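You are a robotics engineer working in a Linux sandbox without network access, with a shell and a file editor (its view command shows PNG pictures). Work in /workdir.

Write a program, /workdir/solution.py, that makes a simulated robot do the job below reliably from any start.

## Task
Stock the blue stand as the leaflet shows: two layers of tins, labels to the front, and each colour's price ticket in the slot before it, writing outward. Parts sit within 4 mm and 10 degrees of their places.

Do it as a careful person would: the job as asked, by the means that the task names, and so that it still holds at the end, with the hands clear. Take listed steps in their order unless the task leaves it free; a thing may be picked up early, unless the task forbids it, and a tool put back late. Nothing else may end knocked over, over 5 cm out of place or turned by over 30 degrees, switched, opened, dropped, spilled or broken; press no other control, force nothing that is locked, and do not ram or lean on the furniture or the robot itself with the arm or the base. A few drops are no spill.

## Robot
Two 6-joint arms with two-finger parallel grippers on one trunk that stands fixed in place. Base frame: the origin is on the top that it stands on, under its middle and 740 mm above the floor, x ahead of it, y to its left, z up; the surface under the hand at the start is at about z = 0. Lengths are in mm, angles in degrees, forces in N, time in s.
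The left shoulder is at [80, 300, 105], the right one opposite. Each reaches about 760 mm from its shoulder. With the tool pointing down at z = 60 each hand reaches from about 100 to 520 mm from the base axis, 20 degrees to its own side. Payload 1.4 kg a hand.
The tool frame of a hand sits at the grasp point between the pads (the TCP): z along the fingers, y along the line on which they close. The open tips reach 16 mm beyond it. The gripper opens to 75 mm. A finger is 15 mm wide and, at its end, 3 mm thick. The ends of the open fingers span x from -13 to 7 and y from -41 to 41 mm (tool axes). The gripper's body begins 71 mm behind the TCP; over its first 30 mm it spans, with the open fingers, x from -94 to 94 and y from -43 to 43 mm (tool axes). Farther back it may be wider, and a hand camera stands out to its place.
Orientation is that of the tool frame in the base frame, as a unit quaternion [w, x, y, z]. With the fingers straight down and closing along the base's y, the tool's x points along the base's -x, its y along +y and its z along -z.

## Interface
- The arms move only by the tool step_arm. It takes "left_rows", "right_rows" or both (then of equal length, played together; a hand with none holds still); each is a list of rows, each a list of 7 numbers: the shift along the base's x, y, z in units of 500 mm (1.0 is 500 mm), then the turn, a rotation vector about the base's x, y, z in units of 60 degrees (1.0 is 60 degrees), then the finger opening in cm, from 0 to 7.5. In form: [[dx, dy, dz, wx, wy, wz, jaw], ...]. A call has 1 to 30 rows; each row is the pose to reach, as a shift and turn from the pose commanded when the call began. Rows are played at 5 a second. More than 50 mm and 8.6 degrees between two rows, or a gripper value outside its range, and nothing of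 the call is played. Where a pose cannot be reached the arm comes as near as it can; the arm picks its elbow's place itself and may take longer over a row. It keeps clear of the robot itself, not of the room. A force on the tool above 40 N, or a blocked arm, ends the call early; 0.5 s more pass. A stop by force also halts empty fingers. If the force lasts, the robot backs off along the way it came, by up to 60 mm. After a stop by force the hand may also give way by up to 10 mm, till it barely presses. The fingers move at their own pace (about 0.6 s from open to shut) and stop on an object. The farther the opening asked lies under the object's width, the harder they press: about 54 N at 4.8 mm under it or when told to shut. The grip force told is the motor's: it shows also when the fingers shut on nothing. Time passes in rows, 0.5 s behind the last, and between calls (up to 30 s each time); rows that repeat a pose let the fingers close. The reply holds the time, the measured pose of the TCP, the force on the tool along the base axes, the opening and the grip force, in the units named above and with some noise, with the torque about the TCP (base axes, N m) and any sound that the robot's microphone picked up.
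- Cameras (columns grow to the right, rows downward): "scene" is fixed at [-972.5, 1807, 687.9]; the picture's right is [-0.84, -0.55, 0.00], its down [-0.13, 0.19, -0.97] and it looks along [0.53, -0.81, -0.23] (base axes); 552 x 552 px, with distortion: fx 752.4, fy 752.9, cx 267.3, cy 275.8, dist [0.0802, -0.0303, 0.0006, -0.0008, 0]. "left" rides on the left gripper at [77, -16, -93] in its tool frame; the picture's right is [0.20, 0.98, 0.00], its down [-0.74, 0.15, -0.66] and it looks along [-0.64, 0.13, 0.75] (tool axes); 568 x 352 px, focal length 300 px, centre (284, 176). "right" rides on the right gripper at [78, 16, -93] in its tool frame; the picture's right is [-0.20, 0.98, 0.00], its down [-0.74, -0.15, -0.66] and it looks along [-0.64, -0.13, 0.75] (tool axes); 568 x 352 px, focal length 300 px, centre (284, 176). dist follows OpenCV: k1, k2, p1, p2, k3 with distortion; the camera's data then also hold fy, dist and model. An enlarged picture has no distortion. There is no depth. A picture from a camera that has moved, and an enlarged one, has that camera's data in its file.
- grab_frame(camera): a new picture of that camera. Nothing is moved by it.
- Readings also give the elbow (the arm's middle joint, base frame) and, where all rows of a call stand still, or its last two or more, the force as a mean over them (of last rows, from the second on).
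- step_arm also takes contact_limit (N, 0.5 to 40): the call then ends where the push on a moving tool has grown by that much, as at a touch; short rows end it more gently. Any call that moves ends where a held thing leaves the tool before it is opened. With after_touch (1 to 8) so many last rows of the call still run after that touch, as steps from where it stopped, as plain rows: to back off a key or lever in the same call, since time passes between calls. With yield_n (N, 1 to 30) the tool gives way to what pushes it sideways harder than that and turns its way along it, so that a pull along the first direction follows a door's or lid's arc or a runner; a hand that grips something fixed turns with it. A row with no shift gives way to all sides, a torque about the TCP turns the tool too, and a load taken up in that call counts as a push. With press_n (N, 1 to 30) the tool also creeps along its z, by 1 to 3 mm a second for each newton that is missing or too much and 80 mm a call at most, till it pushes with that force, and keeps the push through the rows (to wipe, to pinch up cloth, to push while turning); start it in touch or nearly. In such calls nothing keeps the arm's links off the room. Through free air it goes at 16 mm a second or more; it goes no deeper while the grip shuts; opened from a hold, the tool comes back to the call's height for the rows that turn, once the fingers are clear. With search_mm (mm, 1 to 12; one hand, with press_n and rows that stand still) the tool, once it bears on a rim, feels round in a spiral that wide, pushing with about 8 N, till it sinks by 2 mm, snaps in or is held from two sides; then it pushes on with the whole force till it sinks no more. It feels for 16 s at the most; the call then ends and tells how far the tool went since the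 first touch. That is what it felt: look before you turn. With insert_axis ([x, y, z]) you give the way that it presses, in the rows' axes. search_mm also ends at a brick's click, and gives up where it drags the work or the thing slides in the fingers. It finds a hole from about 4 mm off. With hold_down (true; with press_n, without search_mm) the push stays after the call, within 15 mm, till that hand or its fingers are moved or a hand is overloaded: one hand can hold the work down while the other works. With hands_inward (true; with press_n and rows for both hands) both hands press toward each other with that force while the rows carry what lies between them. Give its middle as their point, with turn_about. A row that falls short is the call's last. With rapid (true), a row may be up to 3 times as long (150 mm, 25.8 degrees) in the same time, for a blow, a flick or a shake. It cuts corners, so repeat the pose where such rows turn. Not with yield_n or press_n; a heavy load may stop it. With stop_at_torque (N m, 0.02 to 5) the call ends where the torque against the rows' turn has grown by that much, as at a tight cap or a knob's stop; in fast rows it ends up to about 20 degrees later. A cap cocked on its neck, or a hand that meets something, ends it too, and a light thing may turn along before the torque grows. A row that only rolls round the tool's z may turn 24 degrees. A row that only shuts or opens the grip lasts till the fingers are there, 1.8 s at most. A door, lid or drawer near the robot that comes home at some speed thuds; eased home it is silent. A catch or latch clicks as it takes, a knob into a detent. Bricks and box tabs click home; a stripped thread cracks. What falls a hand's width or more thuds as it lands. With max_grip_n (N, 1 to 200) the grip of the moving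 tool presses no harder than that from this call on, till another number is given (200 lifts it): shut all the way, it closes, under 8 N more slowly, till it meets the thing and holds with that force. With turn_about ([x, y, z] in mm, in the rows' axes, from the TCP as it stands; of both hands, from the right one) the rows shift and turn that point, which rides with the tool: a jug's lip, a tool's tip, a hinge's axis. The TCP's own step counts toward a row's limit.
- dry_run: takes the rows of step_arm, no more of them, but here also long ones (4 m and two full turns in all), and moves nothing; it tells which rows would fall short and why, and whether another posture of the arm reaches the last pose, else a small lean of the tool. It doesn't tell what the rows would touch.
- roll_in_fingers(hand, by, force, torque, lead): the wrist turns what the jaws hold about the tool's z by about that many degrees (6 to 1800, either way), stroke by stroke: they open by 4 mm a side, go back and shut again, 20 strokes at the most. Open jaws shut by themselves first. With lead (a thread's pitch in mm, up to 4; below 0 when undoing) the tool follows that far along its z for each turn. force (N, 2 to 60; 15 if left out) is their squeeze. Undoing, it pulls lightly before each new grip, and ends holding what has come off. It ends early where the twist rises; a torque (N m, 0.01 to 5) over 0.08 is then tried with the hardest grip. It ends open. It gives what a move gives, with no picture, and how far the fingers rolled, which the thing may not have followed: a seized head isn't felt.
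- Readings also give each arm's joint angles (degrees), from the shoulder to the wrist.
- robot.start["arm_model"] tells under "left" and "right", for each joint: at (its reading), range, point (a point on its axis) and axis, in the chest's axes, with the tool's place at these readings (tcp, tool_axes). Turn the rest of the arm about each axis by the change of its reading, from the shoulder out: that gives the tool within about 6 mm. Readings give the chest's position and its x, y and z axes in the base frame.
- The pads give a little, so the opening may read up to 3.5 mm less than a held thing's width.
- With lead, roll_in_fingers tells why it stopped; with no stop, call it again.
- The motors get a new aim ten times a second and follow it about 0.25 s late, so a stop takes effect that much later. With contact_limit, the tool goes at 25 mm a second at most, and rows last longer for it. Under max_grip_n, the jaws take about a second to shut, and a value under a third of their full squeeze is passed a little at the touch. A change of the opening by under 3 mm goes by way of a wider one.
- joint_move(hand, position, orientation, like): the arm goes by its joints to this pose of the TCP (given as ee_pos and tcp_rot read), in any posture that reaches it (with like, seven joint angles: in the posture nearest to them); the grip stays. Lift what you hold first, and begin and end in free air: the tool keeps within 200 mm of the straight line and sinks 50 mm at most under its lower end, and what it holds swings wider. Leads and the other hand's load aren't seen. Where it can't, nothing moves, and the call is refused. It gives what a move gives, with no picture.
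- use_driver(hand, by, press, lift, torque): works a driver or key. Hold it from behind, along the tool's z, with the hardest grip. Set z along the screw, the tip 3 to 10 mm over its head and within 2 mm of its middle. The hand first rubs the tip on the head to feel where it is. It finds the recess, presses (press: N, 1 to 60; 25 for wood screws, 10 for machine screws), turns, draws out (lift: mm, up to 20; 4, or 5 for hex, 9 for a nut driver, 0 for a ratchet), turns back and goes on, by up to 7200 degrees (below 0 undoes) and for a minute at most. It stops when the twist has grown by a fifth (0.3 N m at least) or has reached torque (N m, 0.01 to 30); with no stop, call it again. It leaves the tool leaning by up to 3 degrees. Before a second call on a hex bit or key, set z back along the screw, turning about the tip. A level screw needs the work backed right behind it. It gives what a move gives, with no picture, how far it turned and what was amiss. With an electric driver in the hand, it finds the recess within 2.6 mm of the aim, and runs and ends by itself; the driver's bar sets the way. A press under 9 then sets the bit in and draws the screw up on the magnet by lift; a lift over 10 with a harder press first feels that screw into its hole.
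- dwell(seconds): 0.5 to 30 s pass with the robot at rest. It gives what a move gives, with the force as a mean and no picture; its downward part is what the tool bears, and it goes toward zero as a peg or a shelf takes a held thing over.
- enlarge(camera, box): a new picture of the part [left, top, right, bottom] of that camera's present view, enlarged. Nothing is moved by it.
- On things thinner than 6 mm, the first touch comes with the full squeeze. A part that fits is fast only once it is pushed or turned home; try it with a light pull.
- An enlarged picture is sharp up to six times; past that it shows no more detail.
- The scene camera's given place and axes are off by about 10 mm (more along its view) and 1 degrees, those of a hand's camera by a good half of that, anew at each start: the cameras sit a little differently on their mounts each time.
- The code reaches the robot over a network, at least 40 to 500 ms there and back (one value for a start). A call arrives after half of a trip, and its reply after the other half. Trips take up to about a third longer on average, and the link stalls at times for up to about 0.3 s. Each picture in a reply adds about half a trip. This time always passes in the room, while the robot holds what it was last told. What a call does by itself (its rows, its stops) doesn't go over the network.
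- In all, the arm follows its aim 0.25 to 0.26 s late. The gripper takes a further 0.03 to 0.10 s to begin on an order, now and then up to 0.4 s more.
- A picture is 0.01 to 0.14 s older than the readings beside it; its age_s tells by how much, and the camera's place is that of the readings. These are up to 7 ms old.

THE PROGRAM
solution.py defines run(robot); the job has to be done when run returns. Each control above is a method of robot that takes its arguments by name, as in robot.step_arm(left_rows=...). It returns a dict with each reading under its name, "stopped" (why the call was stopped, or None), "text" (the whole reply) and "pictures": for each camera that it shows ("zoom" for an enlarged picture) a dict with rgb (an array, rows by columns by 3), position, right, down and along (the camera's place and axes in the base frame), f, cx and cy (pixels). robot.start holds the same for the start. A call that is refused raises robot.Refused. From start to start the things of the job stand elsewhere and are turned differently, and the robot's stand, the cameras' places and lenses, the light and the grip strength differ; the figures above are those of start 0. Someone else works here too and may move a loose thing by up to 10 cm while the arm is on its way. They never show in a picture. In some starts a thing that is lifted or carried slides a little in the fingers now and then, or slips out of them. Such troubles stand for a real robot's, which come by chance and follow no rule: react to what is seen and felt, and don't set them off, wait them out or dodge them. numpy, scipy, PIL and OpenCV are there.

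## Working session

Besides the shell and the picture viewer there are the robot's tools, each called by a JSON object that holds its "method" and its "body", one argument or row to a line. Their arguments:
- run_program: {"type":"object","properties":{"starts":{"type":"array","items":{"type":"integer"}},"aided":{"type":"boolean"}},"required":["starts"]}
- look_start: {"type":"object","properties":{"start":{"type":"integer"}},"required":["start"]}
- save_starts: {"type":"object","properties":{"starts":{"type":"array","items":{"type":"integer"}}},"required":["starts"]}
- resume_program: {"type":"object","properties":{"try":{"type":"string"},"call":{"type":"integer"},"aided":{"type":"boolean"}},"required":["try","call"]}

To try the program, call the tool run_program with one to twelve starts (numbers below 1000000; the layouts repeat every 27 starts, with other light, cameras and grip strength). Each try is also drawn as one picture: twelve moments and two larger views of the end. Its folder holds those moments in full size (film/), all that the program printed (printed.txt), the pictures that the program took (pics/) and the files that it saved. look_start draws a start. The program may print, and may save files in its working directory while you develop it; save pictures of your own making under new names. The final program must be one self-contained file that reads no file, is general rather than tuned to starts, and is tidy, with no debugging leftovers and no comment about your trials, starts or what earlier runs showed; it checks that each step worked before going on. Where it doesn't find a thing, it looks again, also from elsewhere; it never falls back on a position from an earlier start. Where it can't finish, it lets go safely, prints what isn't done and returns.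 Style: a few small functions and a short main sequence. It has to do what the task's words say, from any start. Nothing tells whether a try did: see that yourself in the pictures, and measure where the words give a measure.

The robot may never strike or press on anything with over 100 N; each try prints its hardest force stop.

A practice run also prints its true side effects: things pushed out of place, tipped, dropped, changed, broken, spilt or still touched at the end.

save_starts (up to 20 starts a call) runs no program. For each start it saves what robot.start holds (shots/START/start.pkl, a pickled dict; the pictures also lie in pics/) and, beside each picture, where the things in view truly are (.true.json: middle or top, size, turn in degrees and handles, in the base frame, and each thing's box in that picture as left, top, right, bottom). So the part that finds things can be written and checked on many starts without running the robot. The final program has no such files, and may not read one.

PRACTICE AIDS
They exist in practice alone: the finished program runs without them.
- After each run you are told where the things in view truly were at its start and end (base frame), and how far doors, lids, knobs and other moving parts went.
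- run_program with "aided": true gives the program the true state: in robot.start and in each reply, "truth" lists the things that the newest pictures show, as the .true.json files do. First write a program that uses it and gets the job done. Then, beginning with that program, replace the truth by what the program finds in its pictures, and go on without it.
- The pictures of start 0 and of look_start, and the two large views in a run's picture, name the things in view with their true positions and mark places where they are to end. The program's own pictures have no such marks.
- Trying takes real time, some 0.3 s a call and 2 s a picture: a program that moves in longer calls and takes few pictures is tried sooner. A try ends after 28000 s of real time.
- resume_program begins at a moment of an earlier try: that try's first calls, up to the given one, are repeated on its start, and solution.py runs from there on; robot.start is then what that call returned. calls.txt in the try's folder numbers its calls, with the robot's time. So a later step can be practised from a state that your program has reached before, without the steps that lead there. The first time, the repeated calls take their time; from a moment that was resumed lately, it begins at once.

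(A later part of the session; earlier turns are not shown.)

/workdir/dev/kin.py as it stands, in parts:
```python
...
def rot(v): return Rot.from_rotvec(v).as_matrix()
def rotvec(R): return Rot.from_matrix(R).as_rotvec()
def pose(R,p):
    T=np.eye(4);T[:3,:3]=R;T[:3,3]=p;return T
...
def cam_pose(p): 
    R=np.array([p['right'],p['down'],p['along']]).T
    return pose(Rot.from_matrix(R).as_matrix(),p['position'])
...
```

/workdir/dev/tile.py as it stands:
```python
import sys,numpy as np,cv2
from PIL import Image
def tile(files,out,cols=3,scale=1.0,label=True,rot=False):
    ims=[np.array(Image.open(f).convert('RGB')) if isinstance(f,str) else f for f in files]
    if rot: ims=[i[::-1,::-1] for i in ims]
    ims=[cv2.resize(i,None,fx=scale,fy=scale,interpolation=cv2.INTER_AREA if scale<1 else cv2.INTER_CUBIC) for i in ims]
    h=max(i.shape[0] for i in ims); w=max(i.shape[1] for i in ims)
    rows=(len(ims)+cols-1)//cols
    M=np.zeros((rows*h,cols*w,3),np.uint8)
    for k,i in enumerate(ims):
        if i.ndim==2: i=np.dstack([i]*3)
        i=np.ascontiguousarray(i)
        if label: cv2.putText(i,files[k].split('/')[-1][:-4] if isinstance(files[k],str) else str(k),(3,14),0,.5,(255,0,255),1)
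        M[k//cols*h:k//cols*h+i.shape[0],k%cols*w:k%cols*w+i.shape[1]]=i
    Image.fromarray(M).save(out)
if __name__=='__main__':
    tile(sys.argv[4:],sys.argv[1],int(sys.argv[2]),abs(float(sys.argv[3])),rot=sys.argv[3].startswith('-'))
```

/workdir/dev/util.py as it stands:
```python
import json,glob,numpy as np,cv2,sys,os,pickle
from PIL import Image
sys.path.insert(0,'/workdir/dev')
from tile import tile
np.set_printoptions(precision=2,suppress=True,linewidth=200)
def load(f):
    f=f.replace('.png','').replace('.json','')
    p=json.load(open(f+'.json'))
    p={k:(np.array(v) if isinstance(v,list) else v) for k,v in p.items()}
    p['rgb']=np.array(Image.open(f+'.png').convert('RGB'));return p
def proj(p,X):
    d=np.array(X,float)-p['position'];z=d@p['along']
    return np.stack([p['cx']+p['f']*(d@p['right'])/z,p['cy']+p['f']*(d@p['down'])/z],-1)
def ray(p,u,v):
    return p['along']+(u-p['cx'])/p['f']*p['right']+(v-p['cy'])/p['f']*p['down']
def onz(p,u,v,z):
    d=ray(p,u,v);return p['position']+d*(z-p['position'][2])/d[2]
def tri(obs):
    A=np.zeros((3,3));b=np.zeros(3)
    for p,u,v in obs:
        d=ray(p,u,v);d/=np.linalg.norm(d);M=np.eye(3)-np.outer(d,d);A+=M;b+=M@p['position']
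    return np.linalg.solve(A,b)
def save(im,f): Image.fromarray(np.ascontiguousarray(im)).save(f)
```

View /workdir/dev/a.png

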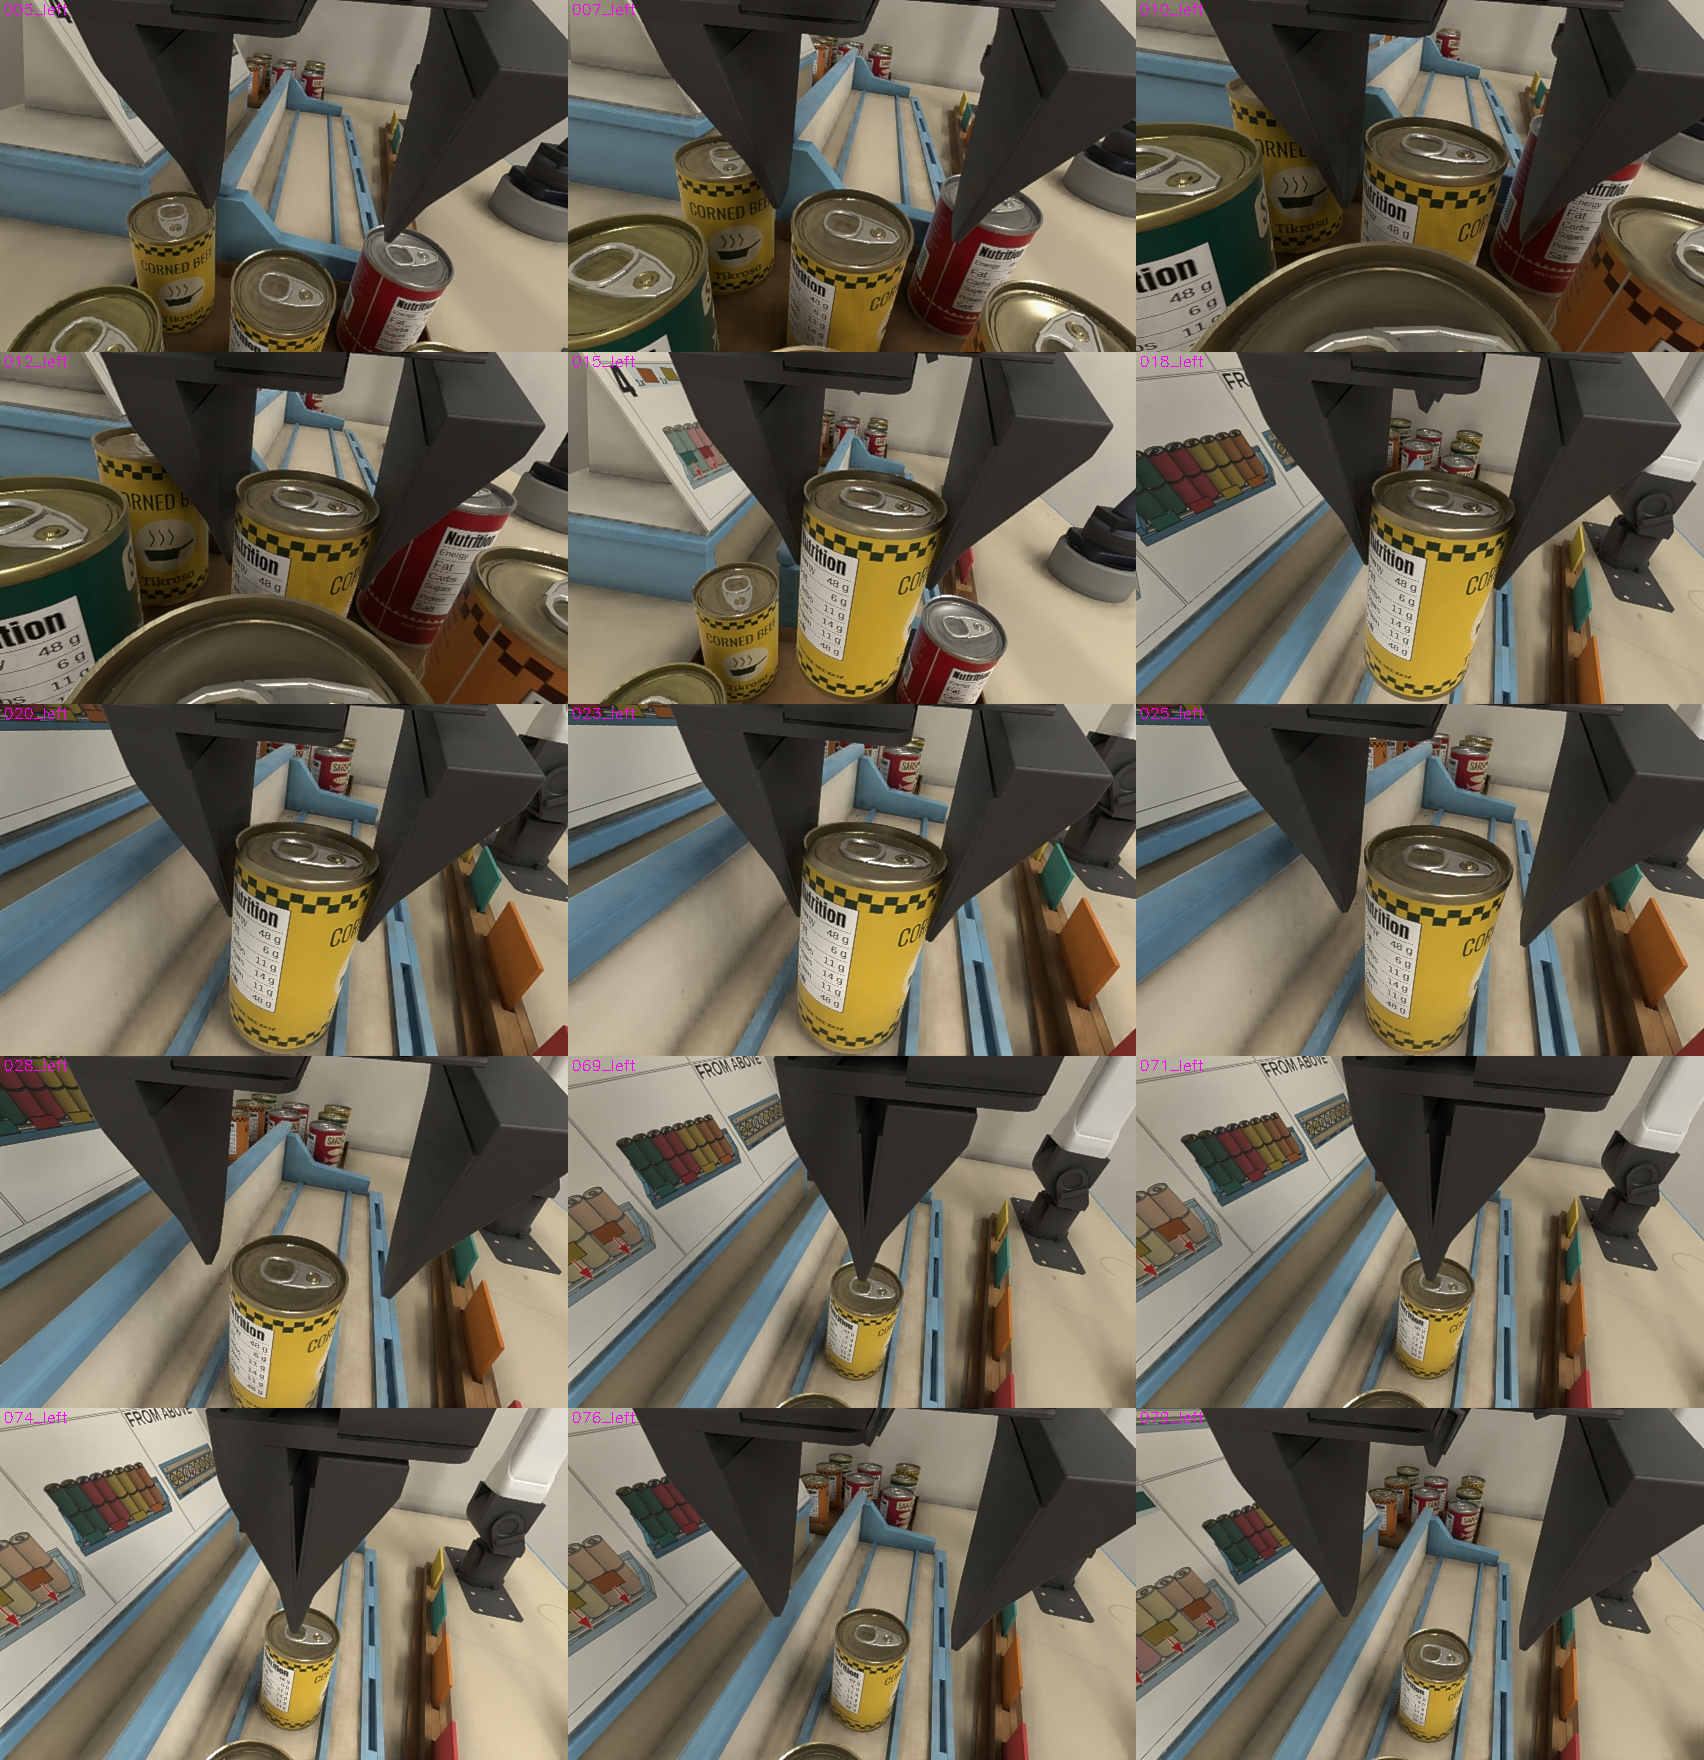

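```bash
cd /workdir; python3 - <<'E'
import sys;sys.path.insert(0,'dev')
from util import *
d='runs/007_start4/pics/'
a=load(d+'018_left')['rgb'][::-1,::-1][100:352,200:420]
b=load(d+'025_left')['rgb'][::-1,::-1][100:352,200:420]
tile([a,b],'dev/a.png',2,3.6)
ims=[]
for s in (1,2,3,5,6,8,9,12,16,19,21,34):
    st=pickle.load(open(f'shots/{s}/start.pkl','rb'))
    ims.append(st['pictures']['left' if s%2 else 'right']['rgb'][::-1,::-1])
tile(ims,'dev/b.png',3,1)
E
```

```text
(no output)
```

View /workdir/dev/a.png

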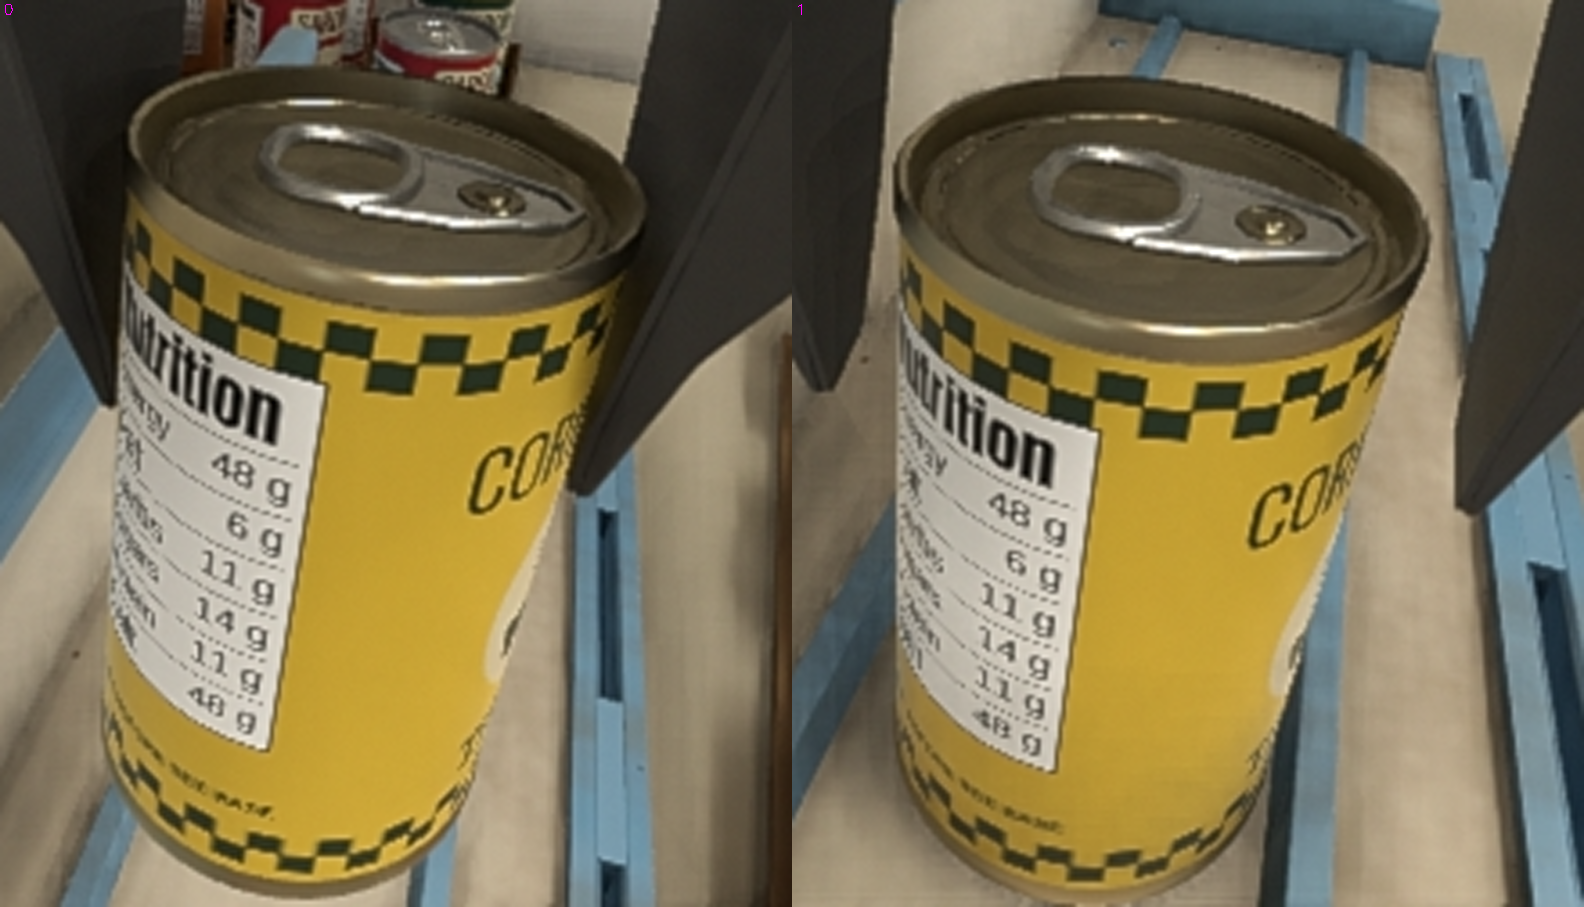

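View /workdir/dev/b.png

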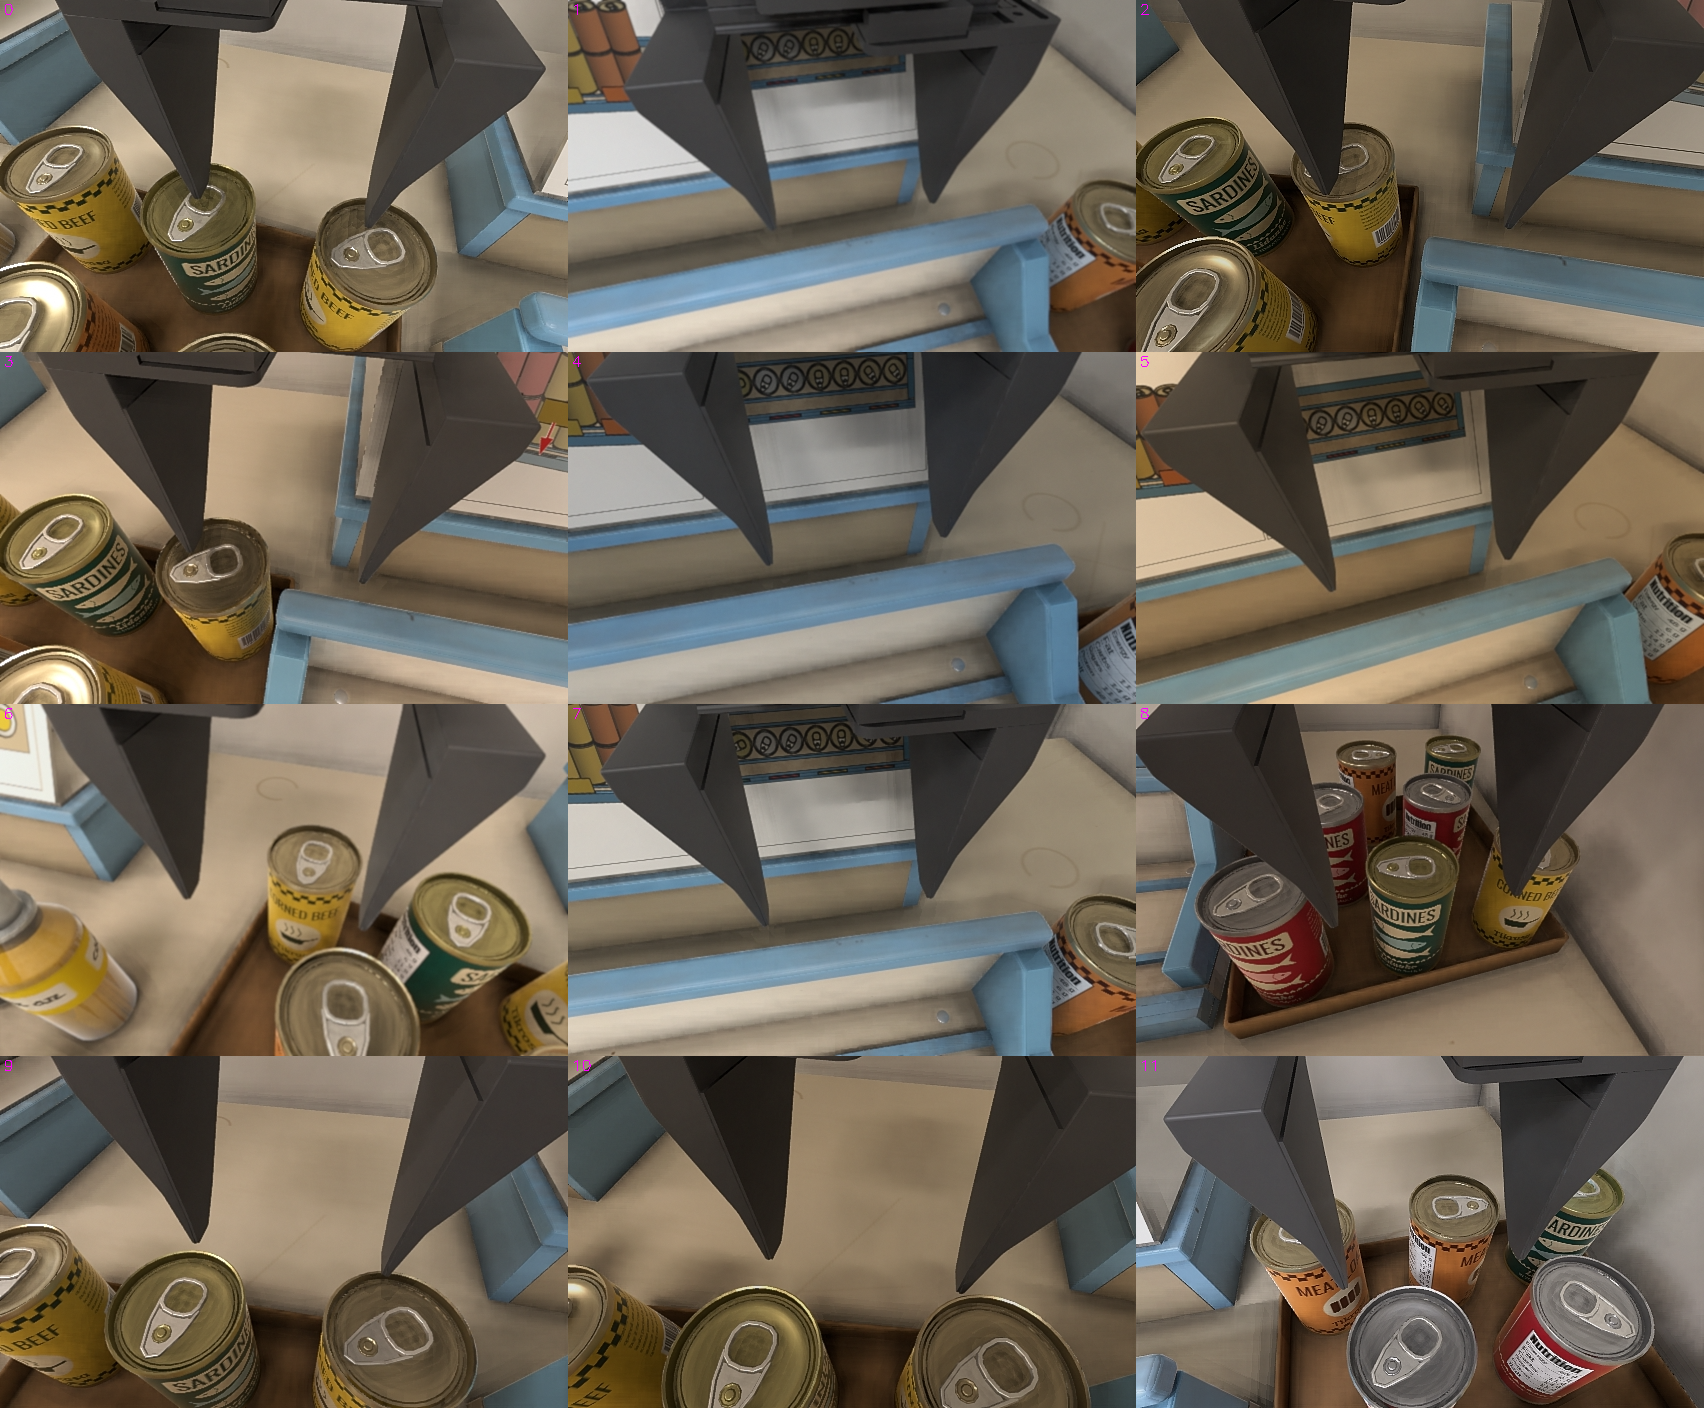

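```bash
cd /workdir; cat > dev/vis0.py <<'E'
from util import *
from kin import *
from scipy.ndimage import gaussian_filter1d
def inv(T): return pose(T[:3,:3].T,-T[:3,:3].T@T[:3,3])
def apply(T,X): return np.asarray(X)@T[:3,:3].T+T[:3,3]
def twist(v): return pose(rot(v[3:]),v[:3])
class Pic:
    def __init__(s,p):
        s.rgb=p['rgb'].astype(np.float32);s.f=p['f'];s.c=np.array([p['cx'],p['cy']]);s.read=cam_pose(p)
        s.blue=s.rgb[...,2]-s.rgb[...,0];s.grey=s.rgb.mean(2);s.size=np.array(s.grey.shape[::-1])
    def pix(s,P): return P[...,:2]/np.maximum(P[...,2:],1)*s.f+s.c-OFF
    def rays(s,uv): return np.concatenate([(uv+OFF-s.c)/s.f,np.ones_like(uv[...,:1])],-1)
    def inside(s,uv,m=2): return ((uv>=m)&(uv<=s.size-1-m)).all(-1)
OFF=0.5
def sample(im,uv):
    sh=uv.shape[:-1]; u=uv.reshape(-1,sh[-1],2).astype(np.float32)
    return cv2.remap(im,u,None,cv2.INTER_LINEAR,borderMode=cv2.BORDER_REPLICATE).reshape(sh+im.shape[2:])
def prism(prof,y0,y1):
    P=np.array(prof,float);Q=np.roll(P,-1,0);n=(Q-P)[:,::-1]*[1,-1];n/=np.linalg.norm(n,axis=1)[:,None]
    n*=np.sign(((P-P.mean(0))*n).sum(1))[:,None]
    planes=np.array([[a,0,b,a*x+b*z] for (a,b),(x,z) in zip(n,P)]+[[0,-1,0,-y0],[0,1,0,y1]])
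    E=[([x,y0,z],[x,y1,z]) for x,z in P]+[([a[0],y,a[1]],[b[0],y,b[1]]) for y in (y0,y1) for a,b in zip(P,Q)]
    return planes,np.array(E)
def hit(planes,o,D):
    k=D@planes[:,:3].T;t=(planes[:,3]-planes[:,:3]@o)/np.where(np.abs(k)<1e-9,1e-9,k)
    a=np.where(k<0,t,0).max(-1);b=np.where(k>=0,t,1e9).min(-1)
    return np.where(a<b,a,np.inf)
G0=dict(rf=-80.5,rb=-63.5,rh=26,L=242,si=32,so=37,sh=21,si2=32,so2=37,wi=225.5,wo=241.5,wf=-62,wh=50,wk=15,wk2=50,wh2=85,wb=62,cf=58,cb=78,c0=84,c1=96,cr=2.5,cL=243,sf=-75.2,sb=-68.8,sl=35,r0=0)
def stand(g):
    g=type('G',(),g);F=18
    parts=[prism([(g.rf,g.r0),(g.rf,g.rh),(g.rb,g.rh),(g.rb,F)],-g.L,g.L),
     prism([(-g.so,F),(-g.so,g.sh),(-g.si,g.sh),(-g.si,F)],-g.wi,g.wi),
     prism([(g.so2,F),(g.so2,g.sh),(g.si2,g.sh),(g.si2,F)],-g.wi,g.wi),
     prism([(g.cf+g.cr,g.c0),(g.cf,g.c0+g.cr),(g.cf,g.c1-g.cr),(g.cf+g.cr,g.c1),(g.cb-g.cr,g.c1),(g.cb,g.c1-g.cr),(g.cb,g.c0)],-g.cL,g.cL)]
    for y0,y1 in ((g.wi,g.wo),(-g.wo,-g.wi)):
        parts+=[prism([(g.wf,F),(g.wf,g.wh),(g.wb,g.wh),(g.wb,F)],y0,y1),prism([(g.wk,g.wh),(g.wk2,g.wh2),(g.wb,g.wh2),(g.wb,g.wh)],y0,y1)]
    slots=[]
    for y in (-168,-56,56,168):
        c=[[g.sf,y-g.sl,g.rh],[g.sf,y+g.sl,g.rh],[g.sb,y+g.sl,g.rh],[g.sb,y-g.sl,g.rh]]
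        slots+=[(c[i],c[(i+1)%4]) for i in range(4)]
    return [p for p,e in parts],np.vstack([e for p,e in parts]),np.array(slots,float)
def samples(E,ref,step):
    X=[];T=[];I=[]
    for i,((a,b),(ra,rb)) in enumerate(zip(E,ref)):
        l=np.linalg.norm(rb-ra);n=max(int(l/step),1) if l>8 else 1
        f=(np.arange(n)+.5)/n;X.append(a+f[:,None]*(b-a));T.append(np.tile((b-a)/np.linalg.norm(b-a),(n,1)));I+=[i]*n
    return np.vstack(X),np.vstack(T),np.array(I)
def stand_points(g):
    P,E,S=stand(g);_,E0,S0=stand(G0)
    X,T,I=samples(E,E0,6);X2,T2,I2=samples(S,S0,10)
    ends=I2%2==1
    X2=np.vstack([X2,X2[ends]+T2[ends]*1.3,X2[ends]-T2[ends]*1.3]);T2=np.vstack([T2,T2[ends],T2[ends]]);I2=np.r_[I2,I2[ends],I2[ends]]
    return P,np.vstack([X,X2]),np.vstack([T,T2]),np.r_[I,1000+I2]
def normals(pic,M,X,T):
    uv=pic.pix(apply(M,X));t=pic.pix(apply(M,X+.5*T))-uv;t/=np.linalg.norm(t,axis=1)[:,None]+1e-9
    return uv,t[:,::-1]*[1,-1]
def visible(pic,C,P,X,T,I,occ=()):
    M=inv(C);uv,n=normals(pic,M,X,T);z=apply(M,X)[:,2]
    ok=pic.inside(uv)&(z>20)
    def first(uv,parts): 
        D=pic.rays(uv)@C[:3,:3].T
        return np.min([hit(p,C[:3,3],D) for p in parts],0)
    a,b=first(uv+1.5*n,P),first(uv-1.5*n,P)
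    slot=I>=1000
    sil=(np.isinf(a)!=np.isinf(b))&(np.abs(np.minimum(a,b)-z)<.06*z)&(np.isinf(first(uv+.1*n,P))|np.isinf(first(uv-.1*n,P)))
    sign=np.where(np.isinf(a),-1,1)
    sc=X.copy();sc[:,0]=-72;sc[:,1]=np.round((X[:,1]-56)/112)*112+56
    sin=np.sign(((uv-pic.pix(apply(M,sc)))*n).sum(1))
    ok&=np.where(slot,first(uv,P)>z-2,sil)
    if len(occ): ok&=(first(uv+4*n,occ)>z)&(first(uv-4*n,occ)>z)
    return ok,np.where(slot,sin,sign)
def search(pic,M,X,T,I,sign,r):
    uv,n=normals(pic,M,X,T);n=n*sign[:,None];s=np.arange(-r-3,r+3.1,.5)
    L=uv[:,None]+s[:,None]*n[:,None];t=n[:,None,::-1]*[1,-1];slot=I>=1000
    B=sum(sample(pic.blue,L+k*t) for k in (-1,0,1))/3;Y=sum(sample(pic.grey,L+k*t) for k in (-.5,0,.5))/3
    d=gaussian_filter1d(np.where(slot[:,None],Y,B),1.4,axis=1,order=1)*2
    lo,hi=np.roll(B,6,1),np.roll(B,-6,1);Ylo=np.roll(Y,6,1)
    good=np.where(slot[:,None],hi>8,(lo<-4)&(hi>0))&pic.inside(L,1)
    peak=(d>np.roll(d,1,1))&(d>=np.roll(d,-1,1))&good&(np.abs(s)<=r)&(d>3)
    k=np.where(peak,np.minimum(d,20)*(1-.5*np.abs(s)/r),0).argmax(1);i=np.arange(len(k));ok=peak[i,k]
    a,b,c=d[i,k-1],d[i,k],d[i,(k+1)%len(s)];off=s[k]+.25*(a-c)/np.minimum(a-2*b+c,-1e-6)
    return ok,uv+n*off[:,None],n
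def jac(pic,M,X,n):
    P=apply(M,X);z=P[:,2:];g=pic.f/z*np.c_[n,-(n*P[:,:2]).sum(1,keepdims=True)/z]
    return np.c_[g,np.cross(P,g)]
def coarse(pic,C,pts,sp=10,sr=4,occ=(),seed=0):
    P,X,T,I=pts;rng=np.random.default_rng(seed);M=inv(C)
    mu=np.zeros(6);S=np.diag(np.r_[[sp]*3,[np.radians(sr)]*3]**2)
    cls=np.tanh((pic.blue-np.median(pic.blue)-25)/15);dark=(pic.grey<.45*np.percentile(pic.grey,80))&(np.abs(pic.blue)<15)
    cls[dark]=0;S0=np.linalg.inv(S)
    for it,bl in enumerate((6,6,5,4,3,3,2,2,1.5,1.5)):
        Mi=twist(mu)@M;ok,sign=visible(pic,inv(Mi),P,X,T,I,occ);ok&=I<1000
        if ok.sum()<10: break
        uv,n=normals(pic,Mi,X[ok],T[ok]);n=n*sign[ok,None]
        g=cv2.GaussianBlur(cls,(0,0),bl);V=rng.multivariate_normal(mu,S,1500)
        Q=apply(M,X[ok])@Rot.from_rotvec(V[:,3:]).as_matrix().transpose(0,2,1)+V[:,None,:3]
        u=pic.pix(Q);sc=((sample(g,u+n*(bl+1))-sample(g,u-n*(bl+1)))*pic.inside(u)).mean(1)-.003*((V@S0)*V).sum(1)
        E=V[np.argsort(-sc)[:40]];mu=E.mean(0);S=np.cov(E.T)*1.3+S*.05
    return inv(twist(mu)@M)
def refine(pic,C,pts,occ=(),rs=(6,4,3,2,2),prior=(10,3)):
    P,X,T,I=pts;M=inv(C);W=np.diag(1/np.r_[[prior[0]]*3,[np.radians(prior[1])]*3]**2);tot=np.zeros(6)
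    for r in rs:
        vis,sign=visible(pic,inv(M),P,X,T,I,occ);idx=np.nonzero(vis)[0]
        if len(idx)<10: return None
        ok,tg,n=search(pic,M,X[idx],T[idx],I[idx],sign[idx],r);idx,tg,n=idx[ok],tg[ok],n[ok]
        for _ in range(3):
            e=((tg-pic.pix(apply(M,X[idx])))*n).sum(1);J=jac(pic,M,X[idx],n);w=1/(1+(e/(.25*r))**2)
            H=J.T@(J*w[:,None]);d=np.linalg.solve(H+W,J.T@(w*e)-W@tot);tot+=d;M=twist(d)@M
    return dict(C=inv(M),idx=idx,tg=tg,n=n,e=e,H=H,nvis=vis.sum(),vis=vis)
def overlay(pic,r,pts,k=2):
    im=cv2.resize(pic.rgb.astype(np.uint8),None,fx=k,fy=k,interpolation=cv2.INTER_CUBIC)
    uv=pic.pix(apply(inv(r['C']),pts[1]))
    for i in np.nonzero(r['vis'])[0]: cv2.circle(im,tuple(np.round(((uv[i]+.5)*k-.5)*8).astype(int)),9,(0,255,0) if i in r['idx'] else (255,0,0),-1,cv2.LINE_AA,3)
    return im
E
cat > dev/t1.py <<'E'
from vis0 import *
S=pose(rot([0,0,np.radians(-.4)]),[306,-29,0])
pts=stand_points(G0)
fs=['005_start4/pics/'+a for a in '007_left 012_left 014_left 017_left 026_right 028_right 031_right 033_right 036_right'.split()]+['006_start4/pics/'+a for a in '020_left 026_left 033_left'.split()]
ims=[]
for f in fs:
    pic=Pic(load('runs/'+f));C0=inv(S)@pic.read;C=coarse(pic,C0,pts);r=refine(pic,C,pts)
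    D=r['C']@inv(C0);print(f,r['C'][:3,3]-C0[:3,3],np.degrees(rotvec(D[:3,:3])),len(r['idx']),r['nvis'],np.median(np.abs(r['e'])))
    ims.append(overlay(pic,r,pts,1))
tile(ims,'dev/a.png',3,1)
E
time python3 dev/t1.py
```

```text
005_start4/pics/007_left [ 4.55 23.48  4.17] [-2.09  3.25  1.06] 253 307 0.36904084390601466
005_start4/pics/012_left [  3.95  11.12 -12.15] [0.34 3.61 1.11] 378 565 0.6448507591550351
005_start4/pics/014_left [16.46 26.17 -4.53] [0.82 5.73 0.44] 698 758 0.5416809373734963
005_start4/pics/017_left [-28.73   7.63 -11.89] [ 2.65 -2.58  1.64] 304 506 0.22185246076902862
005_start4/pics/026_right [-7.04 16.88 -0.05] [1.45 0.89 0.14] 333 409 0.2719518691647028
005_start4/pics/028_right [-14.37  14.42  -8.44] [ 0.92 -0.12 -0.21] 213 281 0.3375463128491015
005_start4/pics/031_right [-6.5  24.05 -9.11] [-2.35  0.04 -0.17] 459 618 0.5364860306823839
005_start4/pics/033_right [ 12.02  17.32 -11.09] [-0.45  2.87  0.66] 538 605 0.5078217396137411
005_start4/pics/036_right [-29.21  20.57 -14.11] [-2.65 -4.02  0.05] 350 522 0.3354275793899317
006_start4/pics/020_left [14.08 30.07 -0.45] [2.15 5.29 1.26] 327 536 0.1995997539458719
006_start4/pics/026_left [  1.72  29.81 -12.65] [2.4  1.4  1.27] 348 521 0.3020893219480416
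006_start4/pics/033_left [ 2.53 33.5  -8.31] [2.62 2.33 1.86] 225 339 0.6521878982948517
real	0m22.726s
user	0m22.825s
sys	0m1.281s
```

View /workdir/dev/a.png

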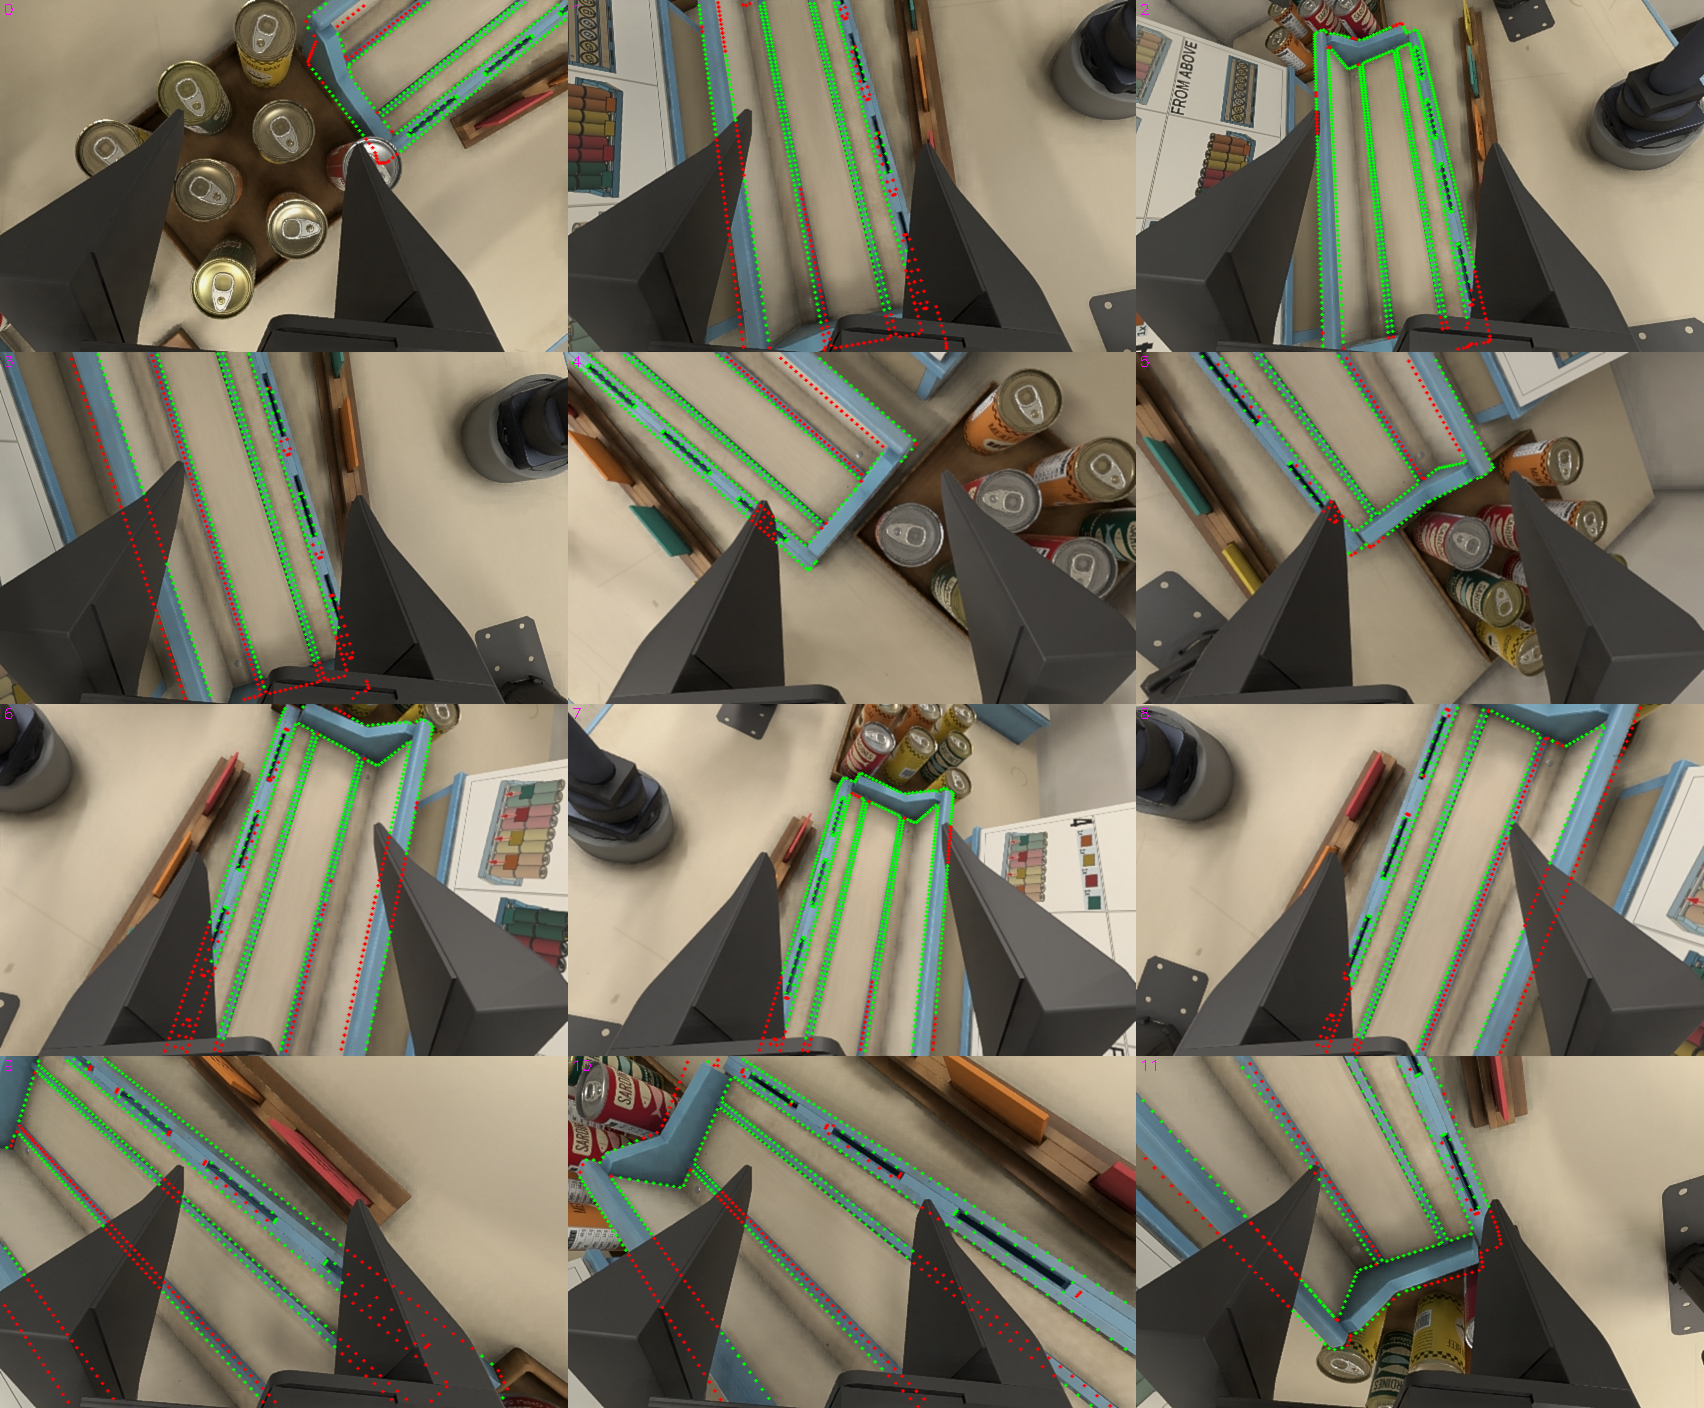

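```bash
cd /workdir; sed -i 's/prism(\[(g.so2,F),(g.so2,g.sh),(g.si2,g.sh),(g.si2,F)\]/prism([(g.so2,F),(g.so2,g.sh2),(g.si2,g.sh2),(g.si2,F)]/; s/so2=37,/so2=37,sh2=24,/' dev/vis0.py; cat > dev/ba.py <<'E'
from vis0 import *
S=pose(rot([0,0,np.radians(-.4)]),[306,-45,0])
groups=[['005_start4/pics/'+a] for a in '007_left 009_left 012_left 014_left 017_left 026_right 028_right 031_right 033_right 036_right'.split()]
groups+=[['006_start4/pics/'+a for a in g.split()] for g in ('020_left 021_zoom 022_zoom 024_zoom','026_left 027_zoom 028_zoom 030_zoom','033_left 034_zoom 035_zoom 037_zoom')]
groups+=[['007_start4/pics/'+a] for a in '005_left 018_left 020_left 028_left 069_left 076_left'.split()]
groups+=[['004_start4/pics/007_zoom']+['006_start4/pics/%03d_zoom'%k for k in (6,7,8,9,10)]]
G=dict(G0);pts=stand_points(G);pics=[[Pic(load('runs/'+f)) for f in g] for g in groups];Cs=[]
for g in pics:
    C0=inv(S)@g[0].read;C=coarse(g[0],C0,pts,sp=10,sr=3 if C0[2,3]<1000 else 1);Cs.append(refine(g[0],C,pts,prior=(5,1))['C'])
keys=[k for k in G if k not in('si',)]
for it,r in enumerate((5,5,4,4,3,3,2.5,2,2,2,1.5,1.5)):
    pts=stand_points(G);P,X,T,I=pts
    dX=[]
    for k in keys:
        g=dict(G);g[k]+=.1
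        if k=='si2': g['si']+=.1
        dX.append((stand_points(g)[1]-X)/.1)
    dX=np.array(dX);N=len(keys)+6*len(pics);H=np.eye(N)*1e-3;H[:len(keys),:len(keys)]+=np.eye(len(keys))*.3;b=np.zeros(N);es=[]
    for gi,g in enumerate(pics):
        M=inv(Cs[gi])
        for pic in g:
            rr=r*(2.5 if pic.f>400 else 1)
            vis,sign=visible(pic,Cs[gi],P,X,T,I);idx=np.nonzero(vis)[0]
            if len(idx)<5: continue
            ok,tg,n=search(pic,M,X[idx],T[idx],I[idx],sign[idx],rr);idx,tg,n=idx[ok],tg[ok],n[ok]
            e=((tg-pic.pix(apply(M,X[idx])))*n).sum(1);j=jac(pic,M,X[idx],n);w=1/(1+(e/(.4*rr))**2);es+=list(e)
            J=np.zeros((len(idx),N));J[:,len(keys)+6*gi:][:,:6]=j
            J[:,:len(keys)]=np.einsum('knj,nj->nk',dX[:,idx],j[:,:3]@M[:3,:3])
            H+=J.T@(J*w[:,None]);b+=J.T@(w*e)
    d=np.linalg.solve(H,b)
    for i,k in enumerate(keys): G[k]+=d[i]
    G['si']=G['si2']
    for gi in range(len(pics)): Cs[gi]=inv(twist(d[len(keys)+6*gi:][:6])@inv(Cs[gi]))
    print(len(es),np.median(np.abs(es)))
sd=np.sqrt(np.diag(np.linalg.inv(H)))
print({k:(round(float(G[k]),2),round(float(sd[i]),2)) for i,k in enumerate(keys)})
pickle.dump(G,open('dev/G.pkl','wb'))
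pts=stand_points(G);ims=[]
for g,C,f in zip(pics,Cs,groups):
    C0=inv(S)@g[0].read;print(f[0],C[:3,3]-C0[:3,3],np.degrees(rotvec(C[:3,:3]@C0[:3,:3].T)))
    if len(g)>1:
        for pic in g:
            r=refine(pic,C,pts,rs=(3,),prior=(.001,.001))
            if r: ims.append(overlay(pic,r,pts,1)[:352])
tile(ims,'dev/a.png',3,1)
E
time python3 dev/ba.py
```

```text
10344 0.6881580327521057
10815 0.15731230310699149
11109 0.14049278180780297
11123 0.14312344696455198
11032 0.14391636793403784
11125 0.14396115999536774
11084 0.14495751469419693
11065 0.14082249900962043
11114 0.13957040696286685
11122 0.1383718173723845
11086 0.1392714597563575
11098 0.13757355408701571
{'rf': (-81.16, 0.06), 'rb': (-62.94, 0.05), 'rh': (20.64, 0.12), 'L': (242.0, 0.13), 'so': (37.86, 0.04), 'sh': (19.11, 0.14), 'si2': (30.18, 0.03), 'so2': (38.57, 0.08), 'sh2': (22.14, 0.16), 'wi': (226.31, 0.09), 'wo': (241.62, 0.1), 'wf': (-59.67, 0.09), 'wh': (45.04, 0.17), 'wk': (17.04, 0.4), 'wk2': (51.44, 0.33), 'wh2': (84.05, 0.21), 'wb': (64.83, 0.13), 'cf': (60.89, 0.15), 'cb': (75.47, 0.18), 'c0': (85.71, 0.33), 'c1': (97.67, 0.21), 'cr': (0.86, 0.26), 'cL': (241.38, 0.19), 'sf': (-74.55, 0.06), 'sb': (-70.17, 0.06), 'sl': (34.73, 0.03), 'r0': (-0.24, 0.2)}
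005_start4/pics/007_left [ 3.24  8.12 -4.84] [-2.48  3.21  1.11]
005_start4/pics/009_left [ 1.92  9.26 -5.79] [-1.3   3.21  1.5 ]
005_start4/pics/012_left [ 5.52 13.49 -5.68] [1.58 3.98 1.25]
005_start4/pics/014_left [ 4.82 11.8  -5.29] [1.11 4.11 0.61]
005_start4/pics/017_left [ 5.   12.72 -6.59] [2.72 3.38 1.47]
005_start4/pics/026_right [ 3.85  0.58 -7.96] [1.47 2.87 0.11]
005_start4/pics/028_right [ 1.77  2.52 -6.6 ] [ 0.08  2.72 -0.36]
005_start4/pics/031_right [ 4.75  6.2  -6.03] [-2.15  2.1  -0.14]
005_start4/pics/033_right [ 3.33  8.22 -4.66] [-1.95  1.91  0.2 ]
005_start4/pics/036_right [ 4.39  6.36 -8.88] [-2.62  1.96  0.19]
006_start4/pics/020_left [ 5.46 15.55 -1.7 ] [2.36 3.08 1.45]
006_start4/pics/026_left [ 6.65 14.06 -4.91] [3.17 2.99 1.26]
006_start4/pics/033_left [ 0.22 17.   -4.82] [2.29 1.98 1.68]
007_start4/pics/005_left [4.74 7.49 1.05] [-0.04  3.39  1.65]
007_start4/pics/018_left [  6.82 -12.74   2.15] [2.73 2.98 1.53]
007_start4/pics/020_left [ 5.68 13.4   1.59] [2.61 2.71 1.53]
007_start4/pics/028_left [ 5.04 11.16  2.19] [2.57 2.74 1.28]
007_start4/pics/069_left [ 7.38 10.7   2.52] [2.19 3.12 1.61]
007_start4/pics/076_left [ 5.87 10.45  3.13] [2.22 2.89 1.46]
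004_start4/pics/007_zoom [-17.6    1.91  17.88] [-0.84 -0.62 -0.29]
real	0m50.531s
user	1m3.938s
sys	0m1.833s
```

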